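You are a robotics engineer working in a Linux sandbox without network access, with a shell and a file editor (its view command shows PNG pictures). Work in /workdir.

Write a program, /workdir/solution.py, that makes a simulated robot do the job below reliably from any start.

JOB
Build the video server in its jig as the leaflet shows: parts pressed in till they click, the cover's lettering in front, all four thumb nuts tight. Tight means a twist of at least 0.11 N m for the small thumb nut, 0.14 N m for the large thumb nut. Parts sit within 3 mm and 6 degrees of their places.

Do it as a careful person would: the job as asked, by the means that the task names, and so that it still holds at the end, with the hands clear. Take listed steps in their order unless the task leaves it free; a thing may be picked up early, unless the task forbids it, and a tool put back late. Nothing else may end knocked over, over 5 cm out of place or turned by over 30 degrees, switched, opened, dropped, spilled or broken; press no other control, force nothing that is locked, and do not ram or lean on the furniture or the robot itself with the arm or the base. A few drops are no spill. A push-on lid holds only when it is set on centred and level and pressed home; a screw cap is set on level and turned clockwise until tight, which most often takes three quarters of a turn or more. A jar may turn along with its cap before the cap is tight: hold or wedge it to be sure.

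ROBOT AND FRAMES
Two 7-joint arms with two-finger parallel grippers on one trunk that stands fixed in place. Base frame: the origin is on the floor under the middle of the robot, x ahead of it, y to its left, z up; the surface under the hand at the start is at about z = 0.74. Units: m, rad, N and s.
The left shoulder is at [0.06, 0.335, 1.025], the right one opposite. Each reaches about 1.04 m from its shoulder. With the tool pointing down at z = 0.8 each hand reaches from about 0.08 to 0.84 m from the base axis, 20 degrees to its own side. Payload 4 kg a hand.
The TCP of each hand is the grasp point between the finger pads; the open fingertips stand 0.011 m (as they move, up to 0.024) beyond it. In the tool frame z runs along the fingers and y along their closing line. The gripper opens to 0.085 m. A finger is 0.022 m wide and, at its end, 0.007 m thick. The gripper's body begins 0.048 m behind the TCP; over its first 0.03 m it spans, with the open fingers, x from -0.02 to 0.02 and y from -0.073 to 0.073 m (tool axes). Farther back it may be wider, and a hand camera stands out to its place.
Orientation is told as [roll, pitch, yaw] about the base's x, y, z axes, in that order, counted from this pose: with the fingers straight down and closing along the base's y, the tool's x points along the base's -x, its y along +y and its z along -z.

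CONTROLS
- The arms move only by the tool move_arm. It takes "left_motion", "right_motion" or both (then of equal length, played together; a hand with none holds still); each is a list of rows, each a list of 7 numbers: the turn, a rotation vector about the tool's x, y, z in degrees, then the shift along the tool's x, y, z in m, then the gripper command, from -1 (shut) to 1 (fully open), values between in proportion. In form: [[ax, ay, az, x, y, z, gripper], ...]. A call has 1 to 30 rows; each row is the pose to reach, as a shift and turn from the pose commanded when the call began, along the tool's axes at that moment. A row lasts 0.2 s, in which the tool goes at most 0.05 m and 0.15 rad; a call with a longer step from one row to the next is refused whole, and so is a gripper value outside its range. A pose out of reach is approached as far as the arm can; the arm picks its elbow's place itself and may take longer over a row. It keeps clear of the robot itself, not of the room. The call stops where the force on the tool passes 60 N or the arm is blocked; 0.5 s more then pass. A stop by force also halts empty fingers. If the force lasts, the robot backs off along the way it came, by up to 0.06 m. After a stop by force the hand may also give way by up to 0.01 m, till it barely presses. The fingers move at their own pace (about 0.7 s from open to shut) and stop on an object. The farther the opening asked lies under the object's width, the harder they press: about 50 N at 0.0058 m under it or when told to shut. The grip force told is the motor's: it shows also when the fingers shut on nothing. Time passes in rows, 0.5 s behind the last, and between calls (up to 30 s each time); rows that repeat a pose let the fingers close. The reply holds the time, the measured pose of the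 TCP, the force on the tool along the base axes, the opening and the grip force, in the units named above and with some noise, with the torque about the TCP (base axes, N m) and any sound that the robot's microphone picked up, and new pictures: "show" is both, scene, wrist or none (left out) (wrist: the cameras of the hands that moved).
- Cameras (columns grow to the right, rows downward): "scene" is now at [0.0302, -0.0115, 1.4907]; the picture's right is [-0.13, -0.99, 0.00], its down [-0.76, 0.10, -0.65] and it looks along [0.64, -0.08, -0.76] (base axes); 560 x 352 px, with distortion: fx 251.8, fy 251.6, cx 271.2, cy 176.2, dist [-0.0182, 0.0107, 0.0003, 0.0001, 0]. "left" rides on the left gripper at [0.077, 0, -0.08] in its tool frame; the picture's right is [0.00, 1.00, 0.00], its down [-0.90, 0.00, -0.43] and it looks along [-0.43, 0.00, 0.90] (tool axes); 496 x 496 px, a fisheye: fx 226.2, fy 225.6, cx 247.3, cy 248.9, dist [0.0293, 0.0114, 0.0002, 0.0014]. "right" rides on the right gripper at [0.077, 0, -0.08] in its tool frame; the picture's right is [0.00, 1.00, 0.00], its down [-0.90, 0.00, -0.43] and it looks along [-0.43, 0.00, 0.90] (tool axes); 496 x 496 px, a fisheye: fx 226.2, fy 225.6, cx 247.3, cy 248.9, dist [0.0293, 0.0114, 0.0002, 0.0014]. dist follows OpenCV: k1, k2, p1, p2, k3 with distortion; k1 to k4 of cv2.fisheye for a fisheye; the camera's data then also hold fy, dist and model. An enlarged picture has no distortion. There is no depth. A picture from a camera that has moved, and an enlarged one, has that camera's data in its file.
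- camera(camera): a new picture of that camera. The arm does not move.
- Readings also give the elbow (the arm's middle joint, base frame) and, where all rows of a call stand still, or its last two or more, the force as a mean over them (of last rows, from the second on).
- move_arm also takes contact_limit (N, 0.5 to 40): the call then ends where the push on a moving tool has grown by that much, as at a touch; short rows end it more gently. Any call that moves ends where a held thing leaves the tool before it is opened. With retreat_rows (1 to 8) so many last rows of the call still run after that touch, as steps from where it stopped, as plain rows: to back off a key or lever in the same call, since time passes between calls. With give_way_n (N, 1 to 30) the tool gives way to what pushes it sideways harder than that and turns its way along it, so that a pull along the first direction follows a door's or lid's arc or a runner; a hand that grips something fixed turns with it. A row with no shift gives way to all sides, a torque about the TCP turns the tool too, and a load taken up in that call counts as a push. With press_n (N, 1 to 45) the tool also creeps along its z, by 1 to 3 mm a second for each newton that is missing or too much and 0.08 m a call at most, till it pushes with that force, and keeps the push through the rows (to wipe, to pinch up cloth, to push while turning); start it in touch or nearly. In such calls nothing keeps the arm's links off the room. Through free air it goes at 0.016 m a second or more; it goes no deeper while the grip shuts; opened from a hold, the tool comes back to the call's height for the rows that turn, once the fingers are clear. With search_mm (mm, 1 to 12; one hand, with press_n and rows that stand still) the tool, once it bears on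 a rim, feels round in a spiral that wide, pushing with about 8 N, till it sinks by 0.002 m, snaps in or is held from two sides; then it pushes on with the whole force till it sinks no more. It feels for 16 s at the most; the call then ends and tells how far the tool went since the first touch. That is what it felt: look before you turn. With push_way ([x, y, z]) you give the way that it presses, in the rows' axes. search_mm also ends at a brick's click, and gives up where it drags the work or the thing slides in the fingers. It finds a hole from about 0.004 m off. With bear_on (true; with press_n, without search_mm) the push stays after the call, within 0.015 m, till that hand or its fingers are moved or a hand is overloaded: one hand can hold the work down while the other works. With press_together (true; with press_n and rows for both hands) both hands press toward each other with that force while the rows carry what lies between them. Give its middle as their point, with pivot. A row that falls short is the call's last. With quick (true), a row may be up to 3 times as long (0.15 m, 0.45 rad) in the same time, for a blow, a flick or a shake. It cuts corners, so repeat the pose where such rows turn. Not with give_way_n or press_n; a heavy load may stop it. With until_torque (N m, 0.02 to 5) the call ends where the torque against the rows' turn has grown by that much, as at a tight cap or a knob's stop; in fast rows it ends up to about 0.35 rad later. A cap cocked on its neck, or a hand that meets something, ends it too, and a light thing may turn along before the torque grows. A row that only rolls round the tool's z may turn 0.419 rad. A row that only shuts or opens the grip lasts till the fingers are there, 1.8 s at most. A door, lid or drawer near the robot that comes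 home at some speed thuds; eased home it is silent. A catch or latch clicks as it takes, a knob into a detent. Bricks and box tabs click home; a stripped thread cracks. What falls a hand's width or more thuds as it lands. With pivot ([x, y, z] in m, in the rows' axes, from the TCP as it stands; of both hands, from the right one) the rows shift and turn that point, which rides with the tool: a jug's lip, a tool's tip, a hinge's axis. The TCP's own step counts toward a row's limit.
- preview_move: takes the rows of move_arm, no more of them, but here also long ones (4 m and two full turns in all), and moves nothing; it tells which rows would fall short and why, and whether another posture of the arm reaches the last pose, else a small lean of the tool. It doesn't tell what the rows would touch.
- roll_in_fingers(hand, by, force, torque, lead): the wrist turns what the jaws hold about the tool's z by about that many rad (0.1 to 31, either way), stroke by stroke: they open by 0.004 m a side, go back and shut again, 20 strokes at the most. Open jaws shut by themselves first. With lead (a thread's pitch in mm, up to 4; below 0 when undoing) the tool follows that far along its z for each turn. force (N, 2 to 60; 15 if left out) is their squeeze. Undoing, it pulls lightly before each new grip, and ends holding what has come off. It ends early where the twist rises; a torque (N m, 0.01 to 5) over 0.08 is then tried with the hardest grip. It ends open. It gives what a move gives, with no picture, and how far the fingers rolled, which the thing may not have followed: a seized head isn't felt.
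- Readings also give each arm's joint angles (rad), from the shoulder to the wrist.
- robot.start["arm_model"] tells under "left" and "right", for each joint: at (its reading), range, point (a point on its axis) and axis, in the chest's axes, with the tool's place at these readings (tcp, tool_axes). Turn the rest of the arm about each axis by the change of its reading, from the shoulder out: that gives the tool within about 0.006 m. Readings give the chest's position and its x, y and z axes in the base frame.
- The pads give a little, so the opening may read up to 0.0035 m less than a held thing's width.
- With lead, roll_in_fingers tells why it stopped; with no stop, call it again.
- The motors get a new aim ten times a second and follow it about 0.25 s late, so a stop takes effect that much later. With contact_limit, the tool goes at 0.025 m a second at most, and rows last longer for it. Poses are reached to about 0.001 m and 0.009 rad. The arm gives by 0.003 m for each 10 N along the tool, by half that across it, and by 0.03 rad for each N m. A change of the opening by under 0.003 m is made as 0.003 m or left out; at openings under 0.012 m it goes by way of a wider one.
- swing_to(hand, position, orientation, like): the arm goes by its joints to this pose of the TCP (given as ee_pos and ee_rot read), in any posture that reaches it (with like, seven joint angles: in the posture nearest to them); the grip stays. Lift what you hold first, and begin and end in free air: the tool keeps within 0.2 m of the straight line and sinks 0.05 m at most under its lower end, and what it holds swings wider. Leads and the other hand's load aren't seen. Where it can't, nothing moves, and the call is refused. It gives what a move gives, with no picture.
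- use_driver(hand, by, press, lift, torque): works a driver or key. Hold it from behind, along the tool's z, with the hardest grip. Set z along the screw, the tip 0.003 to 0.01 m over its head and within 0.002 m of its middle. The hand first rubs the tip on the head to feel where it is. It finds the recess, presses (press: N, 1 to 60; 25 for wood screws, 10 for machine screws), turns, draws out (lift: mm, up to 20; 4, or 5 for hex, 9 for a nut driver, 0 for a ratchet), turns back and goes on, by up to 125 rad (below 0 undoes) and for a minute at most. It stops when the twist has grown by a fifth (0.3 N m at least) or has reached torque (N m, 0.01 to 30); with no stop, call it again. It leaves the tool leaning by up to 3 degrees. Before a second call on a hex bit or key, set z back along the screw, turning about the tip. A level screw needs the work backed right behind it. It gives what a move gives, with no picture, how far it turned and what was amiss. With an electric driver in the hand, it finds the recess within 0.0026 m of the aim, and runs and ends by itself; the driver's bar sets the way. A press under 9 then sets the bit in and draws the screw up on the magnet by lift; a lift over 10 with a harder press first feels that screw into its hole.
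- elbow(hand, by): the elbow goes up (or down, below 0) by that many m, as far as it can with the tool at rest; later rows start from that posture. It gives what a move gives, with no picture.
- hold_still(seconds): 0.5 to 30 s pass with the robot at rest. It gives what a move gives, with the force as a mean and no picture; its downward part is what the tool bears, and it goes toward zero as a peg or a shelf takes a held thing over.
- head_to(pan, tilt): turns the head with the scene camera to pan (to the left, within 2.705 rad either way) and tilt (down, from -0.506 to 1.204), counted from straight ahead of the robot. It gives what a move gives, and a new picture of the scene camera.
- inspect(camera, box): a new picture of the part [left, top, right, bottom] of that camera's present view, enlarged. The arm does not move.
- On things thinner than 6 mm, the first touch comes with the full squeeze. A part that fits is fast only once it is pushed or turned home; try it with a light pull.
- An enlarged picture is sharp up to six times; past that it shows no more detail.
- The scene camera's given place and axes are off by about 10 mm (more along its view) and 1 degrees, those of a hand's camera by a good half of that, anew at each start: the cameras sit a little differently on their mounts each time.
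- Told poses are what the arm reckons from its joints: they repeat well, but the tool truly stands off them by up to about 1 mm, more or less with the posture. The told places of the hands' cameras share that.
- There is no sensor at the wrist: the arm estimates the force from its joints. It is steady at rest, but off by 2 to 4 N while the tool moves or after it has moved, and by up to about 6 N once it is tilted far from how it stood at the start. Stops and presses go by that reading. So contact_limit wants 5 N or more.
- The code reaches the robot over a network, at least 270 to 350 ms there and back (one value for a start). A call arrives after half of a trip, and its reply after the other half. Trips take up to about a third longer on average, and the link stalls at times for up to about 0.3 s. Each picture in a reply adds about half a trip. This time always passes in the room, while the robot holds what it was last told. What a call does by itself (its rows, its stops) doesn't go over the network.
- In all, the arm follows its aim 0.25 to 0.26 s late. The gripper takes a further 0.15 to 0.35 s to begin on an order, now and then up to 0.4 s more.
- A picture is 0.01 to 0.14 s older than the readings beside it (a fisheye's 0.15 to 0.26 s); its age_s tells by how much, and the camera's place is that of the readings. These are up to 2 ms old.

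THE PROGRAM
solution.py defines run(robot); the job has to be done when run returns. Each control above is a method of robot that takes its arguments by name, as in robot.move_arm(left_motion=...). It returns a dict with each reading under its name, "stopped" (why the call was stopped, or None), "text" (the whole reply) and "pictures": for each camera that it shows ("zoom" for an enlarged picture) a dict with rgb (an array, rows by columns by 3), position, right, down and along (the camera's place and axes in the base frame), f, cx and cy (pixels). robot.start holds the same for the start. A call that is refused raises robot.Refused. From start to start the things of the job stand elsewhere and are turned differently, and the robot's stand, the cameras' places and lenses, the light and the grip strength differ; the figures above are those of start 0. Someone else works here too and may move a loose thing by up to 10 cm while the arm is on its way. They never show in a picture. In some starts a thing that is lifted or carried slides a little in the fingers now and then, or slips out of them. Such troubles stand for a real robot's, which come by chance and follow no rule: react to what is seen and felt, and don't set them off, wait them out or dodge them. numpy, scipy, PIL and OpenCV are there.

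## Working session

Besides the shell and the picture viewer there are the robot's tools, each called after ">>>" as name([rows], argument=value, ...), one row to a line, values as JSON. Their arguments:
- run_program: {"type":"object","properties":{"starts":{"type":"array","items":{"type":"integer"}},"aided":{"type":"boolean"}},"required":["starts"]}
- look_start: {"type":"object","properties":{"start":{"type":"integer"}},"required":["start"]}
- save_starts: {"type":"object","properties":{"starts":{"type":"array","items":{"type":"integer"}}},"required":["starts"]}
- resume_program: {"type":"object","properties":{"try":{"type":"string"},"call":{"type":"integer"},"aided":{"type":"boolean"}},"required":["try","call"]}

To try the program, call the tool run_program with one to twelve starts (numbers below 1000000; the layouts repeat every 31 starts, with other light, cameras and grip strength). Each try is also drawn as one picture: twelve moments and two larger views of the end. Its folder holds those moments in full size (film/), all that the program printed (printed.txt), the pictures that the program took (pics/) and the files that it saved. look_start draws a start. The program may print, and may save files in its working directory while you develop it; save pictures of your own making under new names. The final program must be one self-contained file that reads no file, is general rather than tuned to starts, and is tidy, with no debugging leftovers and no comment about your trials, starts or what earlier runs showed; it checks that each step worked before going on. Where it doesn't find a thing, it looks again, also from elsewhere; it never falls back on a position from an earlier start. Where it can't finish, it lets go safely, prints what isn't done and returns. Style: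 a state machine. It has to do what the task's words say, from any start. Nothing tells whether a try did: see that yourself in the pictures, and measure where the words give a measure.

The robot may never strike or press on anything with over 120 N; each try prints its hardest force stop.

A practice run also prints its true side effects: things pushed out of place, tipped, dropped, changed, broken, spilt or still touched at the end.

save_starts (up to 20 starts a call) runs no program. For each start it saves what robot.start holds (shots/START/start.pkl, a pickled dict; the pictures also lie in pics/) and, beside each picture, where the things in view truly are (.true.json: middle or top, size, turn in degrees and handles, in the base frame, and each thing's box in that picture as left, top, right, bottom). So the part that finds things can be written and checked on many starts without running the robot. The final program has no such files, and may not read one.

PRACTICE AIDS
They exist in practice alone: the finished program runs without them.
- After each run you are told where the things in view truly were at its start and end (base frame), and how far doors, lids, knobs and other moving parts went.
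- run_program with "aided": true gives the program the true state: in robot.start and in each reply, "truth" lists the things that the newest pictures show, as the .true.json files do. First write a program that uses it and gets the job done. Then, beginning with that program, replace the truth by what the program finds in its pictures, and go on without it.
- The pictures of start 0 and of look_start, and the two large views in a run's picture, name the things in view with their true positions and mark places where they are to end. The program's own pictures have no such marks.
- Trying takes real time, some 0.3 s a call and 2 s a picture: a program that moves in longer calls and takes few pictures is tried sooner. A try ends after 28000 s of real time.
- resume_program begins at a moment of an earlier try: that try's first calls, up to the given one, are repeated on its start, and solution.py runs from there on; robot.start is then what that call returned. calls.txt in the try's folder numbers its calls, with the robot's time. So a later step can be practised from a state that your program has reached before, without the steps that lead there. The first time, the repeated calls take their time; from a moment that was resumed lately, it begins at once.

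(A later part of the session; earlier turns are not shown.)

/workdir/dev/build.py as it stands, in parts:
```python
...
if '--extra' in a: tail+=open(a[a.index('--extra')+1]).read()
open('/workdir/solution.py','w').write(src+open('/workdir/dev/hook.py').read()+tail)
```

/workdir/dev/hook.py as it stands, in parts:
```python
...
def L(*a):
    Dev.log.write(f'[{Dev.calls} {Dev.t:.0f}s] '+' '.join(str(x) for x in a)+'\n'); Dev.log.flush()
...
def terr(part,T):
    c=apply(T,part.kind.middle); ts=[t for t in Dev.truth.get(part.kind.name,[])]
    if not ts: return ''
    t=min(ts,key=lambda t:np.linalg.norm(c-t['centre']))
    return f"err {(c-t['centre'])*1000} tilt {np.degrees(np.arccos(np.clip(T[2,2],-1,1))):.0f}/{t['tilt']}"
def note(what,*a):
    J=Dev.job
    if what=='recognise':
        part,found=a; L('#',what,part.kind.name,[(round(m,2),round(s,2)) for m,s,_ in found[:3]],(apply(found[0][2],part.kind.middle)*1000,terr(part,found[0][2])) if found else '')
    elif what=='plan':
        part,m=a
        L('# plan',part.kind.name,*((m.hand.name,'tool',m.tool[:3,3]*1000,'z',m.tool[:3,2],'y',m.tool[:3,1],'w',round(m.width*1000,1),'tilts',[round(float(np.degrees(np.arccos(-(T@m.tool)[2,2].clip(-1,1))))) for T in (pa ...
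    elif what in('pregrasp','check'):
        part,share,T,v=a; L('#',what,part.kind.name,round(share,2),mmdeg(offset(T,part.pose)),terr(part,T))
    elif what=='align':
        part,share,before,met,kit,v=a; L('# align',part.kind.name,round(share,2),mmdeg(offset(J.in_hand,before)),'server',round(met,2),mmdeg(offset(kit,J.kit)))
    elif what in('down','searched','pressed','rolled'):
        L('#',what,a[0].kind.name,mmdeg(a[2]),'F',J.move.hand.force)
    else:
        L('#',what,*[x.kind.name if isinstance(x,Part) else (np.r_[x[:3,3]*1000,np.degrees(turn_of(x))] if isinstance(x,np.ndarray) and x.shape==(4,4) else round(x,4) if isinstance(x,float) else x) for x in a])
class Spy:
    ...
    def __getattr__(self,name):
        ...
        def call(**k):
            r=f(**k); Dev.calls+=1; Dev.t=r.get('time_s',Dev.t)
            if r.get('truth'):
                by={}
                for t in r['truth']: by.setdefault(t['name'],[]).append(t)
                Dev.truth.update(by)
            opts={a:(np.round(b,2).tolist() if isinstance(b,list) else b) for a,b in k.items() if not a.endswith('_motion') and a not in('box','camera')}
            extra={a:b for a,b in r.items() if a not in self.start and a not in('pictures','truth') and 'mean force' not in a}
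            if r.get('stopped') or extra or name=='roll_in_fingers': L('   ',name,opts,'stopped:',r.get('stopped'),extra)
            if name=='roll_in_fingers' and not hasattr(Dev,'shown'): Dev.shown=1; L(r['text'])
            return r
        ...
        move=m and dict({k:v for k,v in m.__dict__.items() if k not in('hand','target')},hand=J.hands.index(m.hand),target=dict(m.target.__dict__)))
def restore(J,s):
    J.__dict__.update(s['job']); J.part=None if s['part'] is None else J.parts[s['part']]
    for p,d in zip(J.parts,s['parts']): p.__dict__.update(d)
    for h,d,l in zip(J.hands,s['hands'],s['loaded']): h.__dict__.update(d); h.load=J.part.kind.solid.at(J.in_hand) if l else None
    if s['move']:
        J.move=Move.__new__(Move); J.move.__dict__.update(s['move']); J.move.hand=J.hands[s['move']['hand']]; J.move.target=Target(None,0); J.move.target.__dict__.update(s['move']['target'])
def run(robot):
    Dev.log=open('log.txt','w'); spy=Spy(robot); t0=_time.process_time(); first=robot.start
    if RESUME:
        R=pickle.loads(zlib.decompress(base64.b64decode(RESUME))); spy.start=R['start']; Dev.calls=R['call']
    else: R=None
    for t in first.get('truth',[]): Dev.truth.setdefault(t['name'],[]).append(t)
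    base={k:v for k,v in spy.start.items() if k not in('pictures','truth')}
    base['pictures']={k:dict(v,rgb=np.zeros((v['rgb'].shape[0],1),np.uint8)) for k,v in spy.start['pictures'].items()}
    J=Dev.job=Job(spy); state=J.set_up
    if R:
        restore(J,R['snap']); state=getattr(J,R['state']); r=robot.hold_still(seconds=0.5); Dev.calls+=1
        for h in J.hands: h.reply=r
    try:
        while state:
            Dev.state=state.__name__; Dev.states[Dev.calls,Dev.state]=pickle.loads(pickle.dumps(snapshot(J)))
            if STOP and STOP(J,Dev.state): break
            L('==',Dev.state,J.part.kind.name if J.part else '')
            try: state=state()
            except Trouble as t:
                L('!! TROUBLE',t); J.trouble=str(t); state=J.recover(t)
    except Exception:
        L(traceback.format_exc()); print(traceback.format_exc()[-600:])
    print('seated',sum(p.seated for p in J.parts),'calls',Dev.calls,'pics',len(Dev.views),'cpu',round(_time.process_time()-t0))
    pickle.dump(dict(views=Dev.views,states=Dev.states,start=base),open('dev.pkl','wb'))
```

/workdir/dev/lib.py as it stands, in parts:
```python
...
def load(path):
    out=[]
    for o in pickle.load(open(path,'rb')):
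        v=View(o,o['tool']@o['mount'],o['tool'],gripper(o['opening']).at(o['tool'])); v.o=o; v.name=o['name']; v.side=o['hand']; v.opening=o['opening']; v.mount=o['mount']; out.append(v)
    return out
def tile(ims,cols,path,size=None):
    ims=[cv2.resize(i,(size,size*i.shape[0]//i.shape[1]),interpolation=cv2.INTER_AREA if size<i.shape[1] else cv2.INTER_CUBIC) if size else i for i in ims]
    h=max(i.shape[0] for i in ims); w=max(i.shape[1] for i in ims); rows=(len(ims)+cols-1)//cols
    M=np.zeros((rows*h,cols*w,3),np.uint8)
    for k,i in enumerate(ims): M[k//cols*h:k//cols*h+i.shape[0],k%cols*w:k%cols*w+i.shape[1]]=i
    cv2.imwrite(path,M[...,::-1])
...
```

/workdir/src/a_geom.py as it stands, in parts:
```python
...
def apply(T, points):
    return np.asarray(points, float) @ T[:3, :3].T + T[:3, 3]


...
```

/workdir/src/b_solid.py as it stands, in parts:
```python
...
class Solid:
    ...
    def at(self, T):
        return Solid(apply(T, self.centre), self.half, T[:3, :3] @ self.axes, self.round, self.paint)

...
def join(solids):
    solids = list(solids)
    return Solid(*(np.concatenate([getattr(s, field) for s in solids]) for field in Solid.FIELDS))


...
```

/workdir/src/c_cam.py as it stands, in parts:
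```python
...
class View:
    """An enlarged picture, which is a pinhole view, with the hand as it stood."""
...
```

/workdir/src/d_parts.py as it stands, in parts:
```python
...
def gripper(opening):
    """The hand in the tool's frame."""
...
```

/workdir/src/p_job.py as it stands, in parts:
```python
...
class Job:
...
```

```bash
cd /workdir; cat runs/011_start2/log.txt | cut -c1-260; grep -v '^\[.*== ' runs/011_start5/log.txt | grep -v recognise | cut -c1-260; grep -v '^\[.*== ' runs/011_start19/log.txt | grep -v recognise | cut -c1-260
```

```text
[0 0s] == set_up 
[1 3s]     move_arm {} stopped: None {"right joints allow a turn about the tool's z of": [5.061, -2.443]}
[2 6s]     move_arm {} stopped: None {"left joints allow a turn about the tool's z of": [0.873, -5.061]}
[3 6s]     camera {} stopped: None {'taken': ''}
[3 6s] # kit [593. -76. 748.   0.   0.   0.]
[3 6s] == tune_cameras 
[4 10s]     move_arm {} stopped: None {"right joints allow a turn about the tool's z of": [5.411, -2.793]}
[5 10s]     inspect {} stopped: None {'2.17 times; it has an f, cx and cy of its own': ''}
[6 15s]     move_arm {} stopped: None {"right joints allow a turn about the tool's z of": [6.283, -1.222]}
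[7 15s]     inspect {} stopped: None {'2.14 times; it has an f, cx and cy of its own': ''}
[8 17s]     move_arm {} stopped: None {"right joints allow a turn about the tool's z of": [6.283, -0.698]}
[9 17s]     inspect {} stopped: None {'1.79 times; it has an f, cx and cy of its own': ''}
[10 21s]     move_arm {} stopped: None {"right joints allow a turn about the tool's z of": [4.712, -2.269]}
[11 21s]     inspect {} stopped: None {'1.83 times; it has an f, cx and cy of its own': ''}
[12 25s]     move_arm {} stopped: None {"right joints allow a turn about the tool's z of": [3.316, -4.014]}
[13 25s]     inspect {} stopped: None {'1.78 times; it has an f, cx and cy of its own': ''}
[14 29s]     move_arm {} stopped: None {"right joints allow a turn about the tool's z of": [1.571, -5.411]}
[15 29s]     inspect {} stopped: None {'1.83 times; it has an f, cx and cy of its own': ''}
[15 29s] # tuned right [579.97 -70.99 747.95   0.03  -0.01   0.17] 0.8123
[16 40s]     move_arm {} stopped: None {"right joints allow a turn about the tool's z of": [4.887, -2.618]}
[17 43s]     move_arm {'contact_limit': 6} stopped: stopped in row 13 (right hand): the force on the tool changed by as much as was asked; the commanded pose now lies on the row's line, as far along as the tool got {"right joints allow a turn about the tool's 
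[17 43s] # touch 0.7491 [-1.2 -0.9  2.7]
[18 44s]     move_arm {} stopped: None {"right joints allow a turn about the tool's z of": [4.887, -2.618]}
[18 44s] # tuned right [579.85 -71.06 749.07   0.02  -0.01   0.22] 0.8124
[19 51s]     move_arm {} stopped: None {"right joints allow a turn about the tool's z of": [5.061, -1.047]}
[20 55s]     move_arm {} stopped: None {"left joints allow a turn about the tool's z of": [2.618, -5.236]}
[21 55s]     inspect {} stopped: None {'2.31 times; it has an f, cx and cy of its own': ''}
[22 60s]     move_arm {} stopped: None {"left joints allow a turn about the tool's z of": [1.047, -6.283]}
[23 60s]     inspect {} stopped: None {'2.30 times; it has an f, cx and cy of its own': ''}
[24 62s]     move_arm {} stopped: None {"left joints allow a turn about the tool's z of": [0.524, -6.109]}
[25 62s]     inspect {} stopped: None {'1.94 times; it has an f, cx and cy of its own': ''}
[26 66s]     move_arm {} stopped: None {"left joints allow a turn about the tool's z of": [2.094, -4.538]}
[27 66s]     inspect {} stopped: None {'1.99 times; it has an f, cx and cy of its own': ''}
[28 70s]     move_arm {} stopped: None {"left joints allow a turn about the tool's z of": [3.665, -2.967]}
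[29 70s]     inspect {} stopped: None {'1.94 times; it has an f, cx and cy of its own': ''}
[30 75s]     move_arm {} stopped: None {"left joints allow a turn about the tool's z of": [5.236, -1.396]}
[31 75s]     inspect {} stopped: None {'1.99 times; it has an f, cx and cy of its own': ''}
[31 75s] # tuned left [579.62 -69.58 749.66   0.04  -0.02  -0.1 ] 0.7886
[32 81s]     move_arm {} stopped: None {"left joints allow a turn about the tool's z of": [5.585, -0.873]}
[33 85s]     move_arm {'contact_limit': 6} stopped: stopped in row 15 (left hand): the force on the tool changed by as much as was asked; the commanded pose now lies on the row's line, as far along as the tool got {"left joints allow a turn about the tool's z 
[33 85s] # touch 0.7493 [-0.3 -0.3 -0.4]
[34 86s]     move_arm {} stopped: None {"left joints allow a turn about the tool's z of": [5.585, -1.047]}
[34 86s] # tuned left [579.65 -69.6  749.3    0.04  -0.02  -0.09] 0.7886
[34 86s] == survey 
[35 93s]     move_arm {} stopped: None {"left joints allow a turn about the tool's z of": [5.061, -2.967]}
[36 93s]     inspect {} stopped: None {'2.78 times; it has an f, cx and cy of its own': ''}
[37 96s]     move_arm {} stopped: None {"left joints allow a turn about the tool's z of": [4.887, -2.618]}
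[38 96s]     inspect {} stopped: None {'2.84 times; it has an f, cx and cy of its own': ''}
[39 98s]     move_arm {} stopped: None {"left joints allow a turn about the tool's z of": [4.712, -3.316]}
[40 98s]     inspect {} stopped: None {'2.78 times; it has an f, cx and cy of its own': ''}
[41 102s]     move_arm {} stopped: None {"left joints allow a turn about the tool's z of": [4.014, -4.538]}
[42 102s]     inspect {} stopped: None {'2.83 times; it has an f, cx and cy of its own': ''}
[43 106s]     move_arm {} stopped: None {"left joints allow a turn about the tool's z of": [0.873, -5.061]}
[44 109s]     move_arm {} stopped: None {"right joints allow a turn about the tool's z of": [4.887, -2.618]}
[45 109s]     inspect {} stopped: None {'2.79 times; it has an f, cx and cy of its own': ''}
[46 112s]     move_arm {} stopped: None {"right joints allow a turn about the tool's z of": [5.236, -2.269]}
[47 112s]     inspect {} stopped: None {'2.35 times; it has an f, cx and cy of its own': ''}
[48 115s]     move_arm {} stopped: None {"right joints allow a turn about the tool's z of": [5.061, -2.443]}
[49 115s]     inspect {} stopped: None {'2.86 times; it has an f, cx and cy of its own': ''}
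[50 117s]     move_arm {} stopped: None {"right joints allow a turn about the tool's z of": [4.887, -2.269]}
[51 117s]     inspect {} stopped: None {'2.79 times; it has an f, cx and cy of its own': ''}
[51 117s] # recognise server cover [(np.float64(0.91), 0.7), (np.float64(0.85), 0.7), (np.float64(0.57), 0.36)] (array([740.28, 164.14, 802.81]), 'err [ 0.28 -0.86 -1.19] tilt 0/0')
[51 117s] # recognise main board [(np.float64(1.04), 0.76), (np.float64(0.99), 0.76), (np.float64(0.42), 0.35)] (array([729.51, -41.46, 765.89]), 'err [-0.49 -1.46 -0.11] tilt 0/0')
[51 117s] # recognise disk cage [(np.float64(1.06), 0.76), (np.float64(0.63), 0.49), (np.float64(0.57), 0.44)] (array([ 729.46, -251.53,  762.15]), 'err [-0.54 -1.53 -0.85] tilt 0/0')
[51 117s] # recognise small disk [(np.float64(1.15), 0.88), (np.float64(1.1), 0.89), (np.float64(0.99), 0.8)] (array([ 734.12, -331.94,  783.3 ]), 'err [-0.88 -1.94  0.3 ] tilt 0/0')
[51 117s] # recognise small disk [(np.float64(1.08), 0.65), (np.float64(1.03), 0.66), (np.float64(0.99), 0.8)] (array([ 734.16, -391.82,  783.7 ]), 'err [-0.84 -1.82  0.7 ] tilt 0/0')
[51 117s] # recognise power block [(np.float64(1.02), 0.73), (np.float64(0.57), 0.52), (np.float64(0.36), 0.33)] (array([633.18, 230.01, 757.61]), 'err [ 0.18 -0.99 -0.39] tilt 90/90')
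[51 117s] # recognise network card [(np.float64(1.12), 0.71), (np.float64(0.32), 0.28), (np.float64(0.09), 0.19)] (array([573.65, 169.99, 752.39]), 'err [-0.35 -1.01 -0.61] tilt 90/90')
[51 117s] # recognise cooling fan [(np.float64(1.15), 0.83), (np.float64(1.0), 0.82), (np.float64(0.69), 0.45)] (array([ 612.69, -414.9 ,  753.41]), 'err [-0.31 -1.9   0.41] tilt 0/0')
[51 117s] # recognise heat sink [(np.float64(1.19), 0.85), (np.float64(0.78), 0.51), (np.float64(0.75), 0.5)] (array([ 714.7 , -161.7 ,  761.26]), 'err [-0.3  -1.7   1.26] tilt 0/0')
[51 117s] # recognise memory module [(np.float64(0.66), 0.51), (np.float64(-0.09), 0.15), (np.float64(-0.14), 0.11)] (array([630.94, 110.02, 770.87]), 'err [-4.06  0.02  7.87] tilt 0/0')
[51 117s] # recognise large thumb nut [(np.float64(1.32), 0.86), (np.float64(1.06), 0.8), (np.float64(0.93), 0.59)] (array([ 613.71, -228.94,  754.69]), 'err [-0.29 -1.94  0.69] tilt 0/0')
[51 117s] # recognise large thumb nut [(np.float64(1.06), 0.8), (np.float64(0.72), 0.43), (np.float64(0.68), 0.54)] (array([ 618.68, -272.6 ,  754.12]), 'err [-0.32 -1.6   0.12] tilt 0/0')
[51 117s] # recognise small thumb nut [(np.float64(0.55), 0.33), (np.float64(0.55), 0.36), (np.float64(0.54), 0.32)] (array([580.  , 100.77, 757.26]), 'err [-2.   -0.23  4.26] tilt 90/0')
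[51 117s] # recognise small thumb nut [(np.float64(0.55), 0.36), (np.float64(0.52), 0.34), (np.float64(0.43), 0.33)] (array([577.98, 129.87, 757.27]), 'err [-2.02 -0.13  4.27] tilt 90/0')
[51 117s] == choose 
[51 117s] == locate main board
[52 150s]     move_arm {} stopped: None {"right joints allow a turn about the tool's z of": [5.76, -1.92]}
[53 150s]     inspect {} stopped: None {'2.53 times; it has an f, cx and cy of its own': ''}
[54 155s]     move_arm {} stopped: None {"right joints allow a turn about the tool's z of": [3.665, -2.967]}
[55 155s]     inspect {} stopped: None {'2.72 times; it has an f, cx and cy of its own': ''}
[55 155s] # recognise main board [(np.float64(1.14), 0.78), (np.float64(1.09), 0.78), (np.float64(0.43), 0.35)] (array([729.8 , -41.74, 766.3 ]), 'err [-0.2  -1.74  0.3 ] tilt 0/0')
[55 155s] == plan main board
[55 155s] # plan main board right tool [-15.2    0.    27.83] z [ 0.26  0.   -0.97] y [0. 1. 0.] w 46.0 tilts [15, 15]
[55 155s] == grip main board
[56 166s]     move_arm {} stopped: None {"right joints allow a turn about the tool's z of": [6.109, -0.873]}
[57 166s]     inspect {} stopped: None {'1.26 times; it has an f, cx and cy of its own': ''}
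[57 166s] # pregrasp main board 0.79 [0.04 1.03 0.13 0.   0.03 0.03] err [-0.15 -0.71  0.43] tilt 0/0
[58 168s]     move_arm {'contact_limit': 8} stopped: None {"right joints allow a turn about the tool's z of": [6.109, -0.873]}
[59 169s]     move_arm {} stopped: None {"right joints allow a turn about the tool's z of": [6.109, -0.873]}
[60 170s]     move_arm {} stopped: None {"right joints allow a turn about the tool's z of": [6.109, -0.873]}
[61 171s]     move_arm {} stopped: None {"right joints allow a turn about the tool's z of": [6.109, -0.873]}
[62 173s]     move_arm {} stopped: None {"right joints allow a turn about the tool's z of": [6.109, -0.873]}
[62 173s] # gripped main board 0.0456 0.046
[63 175s]     move_arm {} stopped: None {"right joints allow a turn about the tool's z of": [6.109, -0.873]}
[63 175s] == align main board
[64 178s]     move_arm {} stopped: None {"right joints allow a turn about the tool's z of": [6.283, -1.396]}
[65 178s]     inspect {} stopped: None {'1.53 times; it has an f, cx and cy of its own': ''}
[65 178s] # align main board 0.74 [ 0.23 -0.36  0.55  0.06  0.39 -0.07] server 0.69 [ 0.07 -0.63  0.3  -0.02 -0.03  0.02]
[65 178s] == insert main board
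[66 179s]     move_arm {} stopped: None {"right joints allow a turn about the tool's z of": [6.283, -1.396]}
[67 181s]     move_arm {'contact_limit': 8} stopped: None {"right joints allow a turn about the tool's z of": [6.283, -1.396]}
[68 182s]     move_arm {} stopped: None {"right joints allow a turn about the tool's z of": [6.283, -1.396]}
[69 183s]     move_arm {} stopped: None {"right joints allow a turn about the tool's z of": [6.283, -1.396]}
[70 184s]     move_arm {} stopped: None {"right joints allow a turn about the tool's z of": [6.283, -1.396]}
[71 186s]     move_arm {'contact_limit': 8} stopped: None {"right joints allow a turn about the tool's z of": [6.283, -1.396]}
[71 186s] # down main board [ 0.66  0.52 -0.39 -0.07 -0.15 -0.07] F [-0.3  0.4  0.2]
[72 188s]     move_arm {'press_n': 15, 'push_way': [0.27, -0.0, 0.96]} stopped: None {"right joints allow a turn about the tool's z of": [6.283, -1.396]}
[72 188s] # pressed main board [ 1.16  1.02 -0.69  0.09 -0.38 -0.02] F [-1.43 -0.71 11.42]
[73 190s]     move_arm {'press_n': 30, 'push_way': [0.27, -0.0, 0.96]} stopped: None {"right joints allow a turn about the tool's z of": [6.283, -1.396]}
[73 190s] # pressed main board [ 1.56  0.92 -3.19  0.48 -0.78 -0.26] F [-5.34 -4.64 25.27]
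[74 192s]     move_arm {'press_n': 45, 'push_way': [0.27, -0.0, 0.96]} stopped: None {"right joints allow a turn about the tool's z of": [6.283, -1.396]}
[74 192s] # pressed main board [ 2.26  1.12 -3.99  0.2  -1.07 -0.33] F [-9.37 -8.02 40.55]
[75 194s]     move_arm {} stopped: None {"right joints allow a turn about the tool's z of": [6.283, -1.396]}
[76 196s]     move_arm {} stopped: None {"right joints allow a turn about the tool's z of": [6.283, -1.396]}
[76 196s] == check main board
[77 196s]     inspect {} stopped: None {'1.38 times; it has an f, cx and cy of its own': ''}
[77 196s] # check main board 0.74 [ 0.41  1.72 -0.98 -0.06  0.17 -0.01] err [ 0.2  -0.96 -0.35] tilt 0/0
[77 196s] == choose main board
[77 196s] == locate small thumb nut
[78 201s]     move_arm {} stopped: None {"right joints allow a turn about the tool's z of": [5.061, -1.047]}
[79 205s]     move_arm {} stopped: None {"left joints allow a turn about the tool's z of": [1.222, -6.283]}
[80 205s]     inspect {} stopped: None {'5.57 times; it has an f, cx and cy of its own': ''}
[81 209s]     move_arm {} stopped: None {"left joints allow a turn about the tool's z of": [2.094, -4.538]}
[82 209s]     inspect {} stopped: None {'4.93 times; it has an f, cx and cy of its own': ''}
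[82 209s] # recognise small thumb nut [(np.float64(0.53), 0.33), (np.float64(0.52), 0.3), (np.float64(0.5), 0.29)] (array([580.54, 100.59, 755.16]), 'err [-1.46 -0.41  2.16] tilt 90/0')
[82 209s] !! TROUBLE the small thumb nut is not where it was
[82 209s] == locate small thumb nut
[82 209s] == survey small thumb nut
[83 213s]     move_arm {} stopped: None {"left joints allow a turn about the tool's z of": [2.793, -4.712]}
[84 213s]     inspect {} stopped: None {'2.78 times; it has an f, cx and cy of its own': ''}
[85 215s]     move_arm {} stopped: None {"left joints allow a turn about the tool's z of": [2.618, -5.061]}
[86 215s]     inspect {} stopped: None {'2.35 times; it has an f, cx and cy of its own': ''}
[87 217s]     move_arm {} stopped: None {"left joints allow a turn about the tool's z of": [2.269, -5.411]}
[88 217s]     inspect {} stopped: None {'2.35 times; it has an f, cx and cy of its own': ''}
[89 220s]     move_arm {} stopped: None {"left joints allow a turn about the tool's z of": [1.571, -5.934]}
[90 220s]     inspect {} stopped: None {'2.79 times; it has an f, cx and cy of its own': ''}
[91 222s]     move_arm {} stopped: None {"left joints allow a turn about the tool's z of": [0.873, -5.061]}
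[92 224s]     move_arm {} stopped: None {"right joints allow a turn about the tool's z of": [5.585, -2.443]}
[93 224s]     inspect {} stopped: None {'2.35 times; it has an f, cx and cy of its own': ''}
[94 228s]     move_arm {} stopped: None {"right joints allow a turn about the tool's z of": [4.887, -2.793]}
[95 228s]     inspect {} stopped: None {'2.91 times; it has an f, cx and cy of its own': ''}
[96 231s]     move_arm {} stopped: None {"right joints allow a turn about the tool's z of": [4.538, -3.491]}
< truncated lines 145-291 >
... inspect {} stopped: None {'2.36 times; it has an f, cx and cy of its own': ''}
[88 213s]     move_arm {} stopped: None {"left joints allow a turn about the tool's z of": [2.269, -5.411]}
[89 213s]     inspect {} stopped: None {'2.40 times; it has an f, cx and cy of its own': ''}
[90 216s]     move_arm {} stopped: None {"left joints allow a turn about the tool's z of": [1.571, -5.934]}
[91 216s]     inspect {} stopped: None {'2.84 times; it has an f, cx and cy of its own': ''}
[92 219s]     move_arm {} stopped: None {"left joints allow a turn about the tool's z of": [1.047, -5.061]}
[93 221s]     move_arm {} stopped: None {"right joints allow a turn about the tool's z of": [5.585, -2.443]}
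[94 221s]     inspect {} stopped: None {'2.35 times; it has an f, cx and cy of its own': ''}
[95 225s]     move_arm {} stopped: None {"right joints allow a turn about the tool's z of": [3.84, -3.84]}
[96 225s]     inspect {} stopped: None {'2.35 times; it has an f, cx and cy of its own': ''}
[97 227s]     move_arm {} stopped: None {"right joints allow a turn about the tool's z of": [4.538, -2.967]}
[98 227s]     inspect {} stopped: None {'2.92 times; it has an f, cx and cy of its own': ''}
[99 230s]     move_arm {} stopped: None {"right joints allow a turn about the tool's z of": [5.934, -2.094]}
[100 230s]     inspect {} stopped: None {'2.35 times; it has an f, cx and cy of its own': ''}
[101 235s]     move_arm {} stopped: None {"right joints allow a turn about the tool's z of": [5.061, -1.047]}
[102 238s]     move_arm {} stopped: None {"left joints allow a turn about the tool's z of": [1.222, -6.283]}
[103 238s]     inspect {} stopped: None {'5.61 times; it has an f, cx and cy of its own': ''}
[104 243s]     move_arm {} stopped: None {"left joints allow a turn about the tool's z of": [2.269, -4.712]}
[105 243s]     inspect {} stopped: None {'4.95 times; it has an f, cx and cy of its own': ''}
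[105 243s] !! TROUBLE the small thumb nut is not where it was
[1 3s]     move_arm {} stopped: None {"right joints allow a turn about the tool's z of": [5.061, -1.047]}
[2 6s]     move_arm {} stopped: None {"left joints allow a turn about the tool's z of": [0.873, -5.061]}
[3 6s]     camera {} stopped: None {'taken': ''}
[3 6s] # kit [577. -78. 748.   0.   0.   0.]
[4 9s]     move_arm {} stopped: None {"right joints allow a turn about the tool's z of": [5.411, -2.793]}
[5 9s]     inspect {} stopped: None {'2.13 times; it has an f, cx and cy of its own': ''}
[6 13s]     move_arm {} stopped: None {"right joints allow a turn about the tool's z of": [6.283, -1.222]}
[7 13s]     inspect {} stopped: None {'2.14 times; it has an f, cx and cy of its own': ''}
[8 15s]     move_arm {} stopped: None {"right joints allow a turn about the tool's z of": [6.283, -0.698]}
[9 15s]     inspect {} stopped: None {'1.81 times; it has an f, cx and cy of its own': ''}
[10 19s]     move_arm {} stopped: None {"right joints allow a turn about the tool's z of": [4.887, -2.269]}
[11 19s]     inspect {} stopped: None {'1.83 times; it has an f, cx and cy of its own': ''}
[12 24s]     move_arm {} stopped: None {"right joints allow a turn about the tool's z of": [3.316, -4.014]}
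[13 24s]     inspect {} stopped: None {'1.79 times; it has an f, cx and cy of its own': ''}
[14 28s]     move_arm {} stopped: None {"right joints allow a turn about the tool's z of": [1.745, -5.411]}
[15 28s]     inspect {} stopped: None {'1.82 times; it has an f, cx and cy of its own': ''}
[15 28s] # tuned right [579.92 -69.85 748.21  -0.     0.08   0.06] 0.7998
[16 39s]     move_arm {} stopped: None {"right joints allow a turn about the tool's z of": [4.887, -2.618]}
[17 42s]     move_arm {'contact_limit': 6} stopped: stopped in row 11 (right hand): the force on the tool changed by as much as was asked; the commanded pose now lies on the row's line, as far along as the tool got {"right joints allow a turn about the tool's 
[17 42s] # touch 0.7492 [-0.3  0.1  1.1]
[18 43s]     move_arm {} stopped: None {"right joints allow a turn about the tool's z of": [4.887, -2.618]}
[18 43s] # tuned right [579.83 -69.89 749.17  -0.01   0.07   0.09] 0.7998
[19 50s]     move_arm {} stopped: None {"right joints allow a turn about the tool's z of": [5.061, -1.047]}
[20 54s]     move_arm {} stopped: None {"left joints allow a turn about the tool's z of": [2.618, -5.236]}
[21 54s]     inspect {} stopped: None {'2.28 times; it has an f, cx and cy of its own': ''}
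[22 58s]     move_arm {} stopped: None {"left joints allow a turn about the tool's z of": [1.047, -6.283]}
[23 58s]     inspect {} stopped: None {'2.30 times; it has an f, cx and cy of its own': ''}
[24 60s]     move_arm {} stopped: None {"left joints allow a turn about the tool's z of": [0.524, -6.109]}
[25 60s]     inspect {} stopped: None {'1.94 times; it has an f, cx and cy of its own': ''}
[26 64s]     move_arm {} stopped: None {"left joints allow a turn about the tool's z of": [2.094, -4.538]}
[27 64s]     inspect {} stopped: None {'1.99 times; it has an f, cx and cy of its own': ''}
[28 68s]     move_arm {} stopped: None {"left joints allow a turn about the tool's z of": [3.665, -2.967]}
[29 68s]     inspect {} stopped: None {'1.94 times; it has an f, cx and cy of its own': ''}
[30 72s]     move_arm {} stopped: None {"left joints allow a turn about the tool's z of": [5.236, -1.396]}
[31 72s]     inspect {} stopped: None {'1.97 times; it has an f, cx and cy of its own': ''}
[31 72s] # tuned left [580.74 -70.12 749.3   -0.06  -0.03  -0.24] 0.826
[32 79s]     move_arm {} stopped: None {"left joints allow a turn about the tool's z of": [5.585, -0.873]}
[33 82s]     move_arm {'contact_limit': 6} stopped: stopped in row 13 (left hand): the force on the tool changed by as much as was asked; the commanded pose now lies on the row's line, as far along as the tool got {"left joints allow a turn about the tool's z 
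[33 82s] # touch 0.7497 [0.3 1.  4.7]
[34 84s]     move_arm {} stopped: None {"left joints allow a turn about the tool's z of": [5.585, -0.873]}
[34 84s] # tuned left [580.71 -70.09 749.68  -0.06  -0.03  -0.26] 0.826
[35 91s]     move_arm {} stopped: None {"left joints allow a turn about the tool's z of": [5.061, -2.967]}
[36 91s]     inspect {} stopped: None {'2.79 times; it has an f, cx and cy of its own': ''}
[37 93s]     move_arm {} stopped: None {"left joints allow a turn about the tool's z of": [4.887, -2.618]}
[38 93s]     inspect {} stopped: None {'2.84 times; it has an f, cx and cy of its own': ''}
[39 96s]     move_arm {} stopped: None {"left joints allow a turn about the tool's z of": [4.712, -3.142]}
[40 96s]     inspect {} stopped: None {'2.84 times; it has an f, cx and cy of its own': ''}
[41 99s]     move_arm {} stopped: None {"left joints allow a turn about the tool's z of": [4.014, -4.538]}
[42 99s]     inspect {} stopped: None {'2.84 times; it has an f, cx and cy of its own': ''}
[43 103s]     move_arm {} stopped: None {"left joints allow a turn about the tool's z of": [1.047, -5.061]}
[44 106s]     move_arm {} stopped: None {"right joints allow a turn about the tool's z of": [4.887, -2.618]}
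[45 106s]     inspect {} stopped: None {'2.80 times; it has an f, cx and cy of its own': ''}
[46 108s]     move_arm {} stopped: None {"right joints allow a turn about the tool's z of": [5.411, -2.269]}
[47 108s]     inspect {} stopped: None {'2.38 times; it has an f, cx and cy of its own': ''}
[48 111s]     move_arm {} stopped: None {"right joints allow a turn about the tool's z of": [5.585, -1.92]}
[49 111s]     inspect {} stopped: None {'2.35 times; it has an f, cx and cy of its own': ''}
[50 113s]     move_arm {} stopped: None {"right joints allow a turn about the tool's z of": [6.109, -1.222]}
[51 113s]     inspect {} stopped: None {'2.83 times; it has an f, cx and cy of its own': ''}
[52 147s]     move_arm {} stopped: None {"right joints allow a turn about the tool's z of": [5.76, -0.698]}
[53 147s]     inspect {} stopped: None {'2.73 times; it has an f, cx and cy of its own': ''}
[54 153s]     move_arm {} stopped: None {"right joints allow a turn about the tool's z of": [3.142, -3.491]}
[55 153s]     inspect {} stopped: None {'2.52 times; it has an f, cx and cy of its own': ''}
[55 153s] # plan main board right tool [-15.2    0.    27.83] z [ 0.26  0.   -0.97] y [0. 1. 0.] w 46.0 tilts [15, 15]
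[56 163s]     move_arm {} stopped: None {"right joints allow a turn about the tool's z of": [6.109, -0.873]}
[57 163s]     inspect {} stopped: None {'1.27 times; it has an f, cx and cy of its own': ''}
[57 163s] # pregrasp main board 0.78 [ 0.42  0.35  0.2   0.01  0.01 -0.08] err [ 0.3   0.29 -0.36] tilt 0/0
[58 166s]     move_arm {'contact_limit': 8} stopped: None {"right joints allow a turn about the tool's z of": [6.109, -0.873]}
[59 167s]     move_arm {} stopped: None {"right joints allow a turn about the tool's z of": [6.283, -0.873]}
[60 168s]     move_arm {} stopped: None {"right joints allow a turn about the tool's z of": [6.109, -0.873]}
[61 169s]     move_arm {} stopped: None {"right joints allow a turn about the tool's z of": [6.109, -0.873]}
[62 171s]     move_arm {} stopped: None {"right joints allow a turn about the tool's z of": [6.109, -0.873]}
[62 171s] # gripped main board 0.0456 0.046
[63 173s]     move_arm {} stopped: None {"right joints allow a turn about the tool's z of": [6.109, -0.873]}
[64 176s]     move_arm {} stopped: None {"right joints allow a turn about the tool's z of": [6.283, -1.222]}
[65 176s]     inspect {} stopped: None {'1.48 times; it has an f, cx and cy of its own': ''}
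[65 176s] # align main board 0.71 [-0.73  0.65 -0.61 -0.21 -0.05 -0.31] server 0.69 [ 0.14  0.19  0.19 -0.06 -0.06 -0.  ]
[66 177s]     move_arm {} stopped: None {"right joints allow a turn about the tool's z of": [6.283, -1.222]}
[67 179s]     move_arm {'contact_limit': 8} stopped: None {"right joints allow a turn about the tool's z of": [6.283, -1.222]}
[68 180s]     move_arm {} stopped: None {"right joints allow a turn about the tool's z of": [6.283, -1.222]}
[69 181s]     move_arm {} stopped: None {"right joints allow a turn about the tool's z of": [6.283, -1.222]}
[70 182s]     move_arm {} stopped: None {"right joints allow a turn about the tool's z of": [6.283, -1.222]}
[71 185s]     move_arm {'contact_limit': 8} stopped: None {"right joints allow a turn about the tool's z of": [6.283, -1.396]}
[71 185s] # down main board [-0.2   0.28 -0.4  -0.2   0.04 -0.12] F [-0.9  0.   2.1]
[72 187s]     move_arm {'press_n': 15, 'push_way': [0.26, 0.0, 0.97]} stopped: None {"right joints allow a turn about the tool's z of": [6.283, -1.396]}
[72 187s] # pressed main board [ 0.3   0.78 -0.5   0.02 -0.13 -0.06] F [-3.28 -2.06 12.41]
[73 189s]     move_arm {'press_n': 30, 'push_way': [0.26, 0.0, 0.97]} stopped: None {"right joints allow a turn about the tool's z of": [6.283, -1.396]}
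[73 189s] # pressed main board [ 1.1   0.98 -2.8   0.07 -0.59  0.07] F [-6.75 -5.16 25.22]
[74 191s]     move_arm {'press_n': 45, 'push_way': [0.26, 0.0, 0.97]} stopped: None {"right joints allow a turn about the tool's z of": [6.283, -1.396]}
[74 191s] # pressed main board [ 1.3   1.08 -3.2   0.18 -0.76 -0.02] F [-10.76  -8.51  41.41]
[75 193s]     move_arm {} stopped: None {"right joints allow a turn about the tool's z of": [6.283, -1.396]}
[76 195s]     move_arm {} stopped: None {"right joints allow a turn about the tool's z of": [6.283, -1.396]}
[77 195s]     inspect {} stopped: None {'1.35 times; it has an f, cx and cy of its own': ''}
[77 195s] # check main board 0.71 [ 0.35  1.15 -0.66  0.03  0.09 -0.14] err [ 0.28  0.47 -0.08] tilt 0/0
[78 200s]     move_arm {} stopped: None {"right joints allow a turn about the tool's z of": [5.061, -0.873]}
[79 203s]     move_arm {} stopped: None {"left joints allow a turn about the tool's z of": [1.396, -6.283]}
[80 203s]     inspect {} stopped: None {'5.57 times; it has an f, cx and cy of its own': ''}
[81 207s]     move_arm {} stopped: None {"left joints allow a turn about the tool's z of": [2.269, -4.538]}
[82 207s]     inspect {} stopped: None {'4.94 times; it has an f, cx and cy of its own': ''}
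[82 207s] # plan small thumb nut NONE
[82 207s] !! TROUBLE no way to hold the small thumb nut
[83 212s]     move_arm {} stopped: None {"left joints allow a turn about the tool's z of": [2.443, -6.109]}
[84 212s]     inspect {} stopped: None {'5.46 times; it has an f, cx and cy of its own': ''}
[85 217s]     move_arm {} stopped: None {"left joints allow a turn about the tool's z of": [2.618, -4.014]}
[86 217s]     inspect {} stopped: None {'5.59 times; it has an f, cx and cy of its own': ''}
[86 217s] !! TROUBLE the small thumb nut is not where it was
[87 220s]     move_arm {} stopped: None {"left joints allow a turn about the tool's z of": [2.967, -4.712]}
[88 220s]     inspect {} stopped: None {'2.84 times; it has an f, cx and cy of its own': ''}
[89 223s]     move_arm {} stopped: None {"left joints allow a turn about the tool's z of": [2.618, -5.061]}
[90 223s]     inspect {} stopped: None {'2.35 times; it has an f, cx and cy of its own': ''}
[91 226s]     move_arm {} stopped: None {"left joints allow a turn about the tool's z of": [2.269, -5.411]}
[92 226s]     inspect {} stopped: None {'2.35 times; it has an f, cx and cy of its own': ''}
[93 228s]     move_arm {} stopped: None {"left joints allow a turn about the tool's z of": [1.745, -5.934]}
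[94 228s]     inspect {} stopped: None {'2.79 times; it has an f, cx and cy of its own': ''}
[95 231s]     move_arm {} stopped: None {"left joints allow a turn about the tool's z of": [1.047, -5.061]}
[96 233s]     move_arm {} stopped: None {"right joints allow a turn about the tool's z of": [5.585, -2.443]}
[97 233s]     inspect {} stopped: None {'2.34 times; it has an f, cx and cy of its own': ''}
[98 236s]     move_arm {} stopped: None {"right joints allow a turn about the tool's z of": [5.411, -1.047]}
[99 236s]     inspect {} stopped: None {'2.83 times; it has an f, cx and cy of its own': ''}
[100 239s]     move_arm {} stopped: None {"right joints allow a turn about the tool's z of": [5.76, -1.222]}
[101 239s]     inspect {} stopped: None {'2.75 times; it has an f, cx and cy of its own': ''}
[102 242s]     move_arm {} stopped: None {"right joints allow a turn about the tool's z of": [6.283, -1.745]}
[103 242s]     inspect {} stopped: None {'2.79 times; it has an f, cx and cy of its own': ''}
[104 246s]     move_arm {} stopped: None {"right joints allow a turn about the tool's z of": [5.061, -0.873]}
[105 249s]     move_arm {} stopped: None {"left joints allow a turn about the tool's z of": [1.396, -6.283]}
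[106 249s]     inspect {} stopped: None {'5.57 times; it has an f, cx and cy of its own': ''}
[107 254s]     move_arm {} stopped: None {"left joints allow a turn about the tool's z of": [2.269, -4.538]}
[108 254s]     inspect {} stopped: None {'4.94 times; it has an f, cx and cy of its own': ''}
[108 254s] !! TROUBLE the small thumb nut is not where it was
```

```bash
cd /workdir; python3 - <<'E'
def sub(f,a,b,n=1):
    s=open(f).read(); assert a in s,(f,a); open(f,'w').write(s.replace(a,b) if n==0 else s.replace(a,b,n))
sub('dev/hook.py',"and 'mean force' not in a}","and not any(w in a for w in ('mean force','joints allow','times; it','taken'))}")
sub('dev/hook.py',"[(round(m,2),round(s,2)) for m,s,_ in found[:3]]","' '.join(f'{m:.2f}/{s:.2f}' for m,s,_ in found[:3])")
sub('dev/hook.py',"(apply(found[0][2],part.kind.middle)*1000,terr(part,found[0][2])) if found else ''","terr(part,found[0][2]) if found else ''")
sub('dev/hook.py',"L('   ',name,opts,'stopped:',r.get('stopped'),extra)","L('   ',name,opts,(r.get('stopped') or '').replace('the force on the tool changed by as much as was asked','CONTACT').split('; the commanded')[0],extra or '')")
E
cat >> dev/lib.py <<'E'
def note(*a): pass
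def loadrun(name):
    D=pickle.load(open(f'/workdir/runs/{name}/dev.pkl','rb')); V=[]
    for o in D['views']:
        v=View(dict(o,rgb=cv2.imdecode(o['jpg'],1)),o['told'],o['tool'],gripper(o['opening']).at(o['tool']),o['cast']); v.o=o; v.call=o['call']; v.state=o['state']; V.append(v)
    return V,D
def jobat(D,snap):
    class R: start=D['start']
    J=Job(R); ns={}; src=open('/workdir/dev/hook.py').read(); exec(src[src.index('def restore'):src.index('def run(robot)')],_ns); restore(J,snap); return J
E
cat > dev/t.py <<'E'
from lib import *
ims=[]
for r in ('011_start2','011_start5','011_start19'):
    V,D=loadrun(r); S=[v for v in V if v.state=='locate'][2:4]; ims+=[v.rgb for v in S]
tile(ims,3,'v/a.png')
E
python3 dev/t.py; grep -h '# \(recog.*small th\|plan\)\|!!' runs/011_start{5,19}/log.txt | cut -c1-60,120-250 | head -12
```

```text
[51 113s] # recognise small thumb nut [(np.float64(0.57), 0.rray([560.83, 143.41, 758.17]), 'err [-1.17  0.41  5.17] tilt 90/0')
[51 113s] # recognise small thumb nut [(np.float64(0.55), 0.rray([578.86,  81.5 , 758.06]), 'err [-1.14  1.5   5.06] tilt 90/0')
[55 151s] # plan main board left tool [44.16 18.   25.01] z 
[79 199s] !! TROUBLE the hand did not get through
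[83 204s] # recognise small thumb nut [(np.float64(0.46), 0.ray([562.97, 144.22, 757.67]), 'err [0.97 1.22 4.67] tilt 90/0')
[83 204s] !! TROUBLE the small thumb nut is not where it was
[100 230s] # recognise small thumb nut [(np.float64(1.14), 0array([562.27, 143.28, 754.16]), 'err [0.27 0.28 1.16] tilt 0/0')
[105 243s] # recognise small thumb nut [(np.float64(0.41), 0array([563.2 , 144.23, 757.29]), 'err [1.2  1.23 4.29] tilt 90/0')
[105 243s] !! TROUBLE the small thumb nut is not where it wa
[51 113s] # recognise small thumb nut [(np.float64(0.57), 0.rray([578.43,  81.06, 757.07]), 'err [-1.57  1.06  4.07] tilt 90/0')
[51 113s] # recognise small thumb nut [(np.float64(0.56), 0.rray([577.8 , 131.13, 756.93]), 'err [-2.2   1.13  3.93] tilt 90/0')
[55 153s] # plan main board right tool [-15.2    0.    27.83
```

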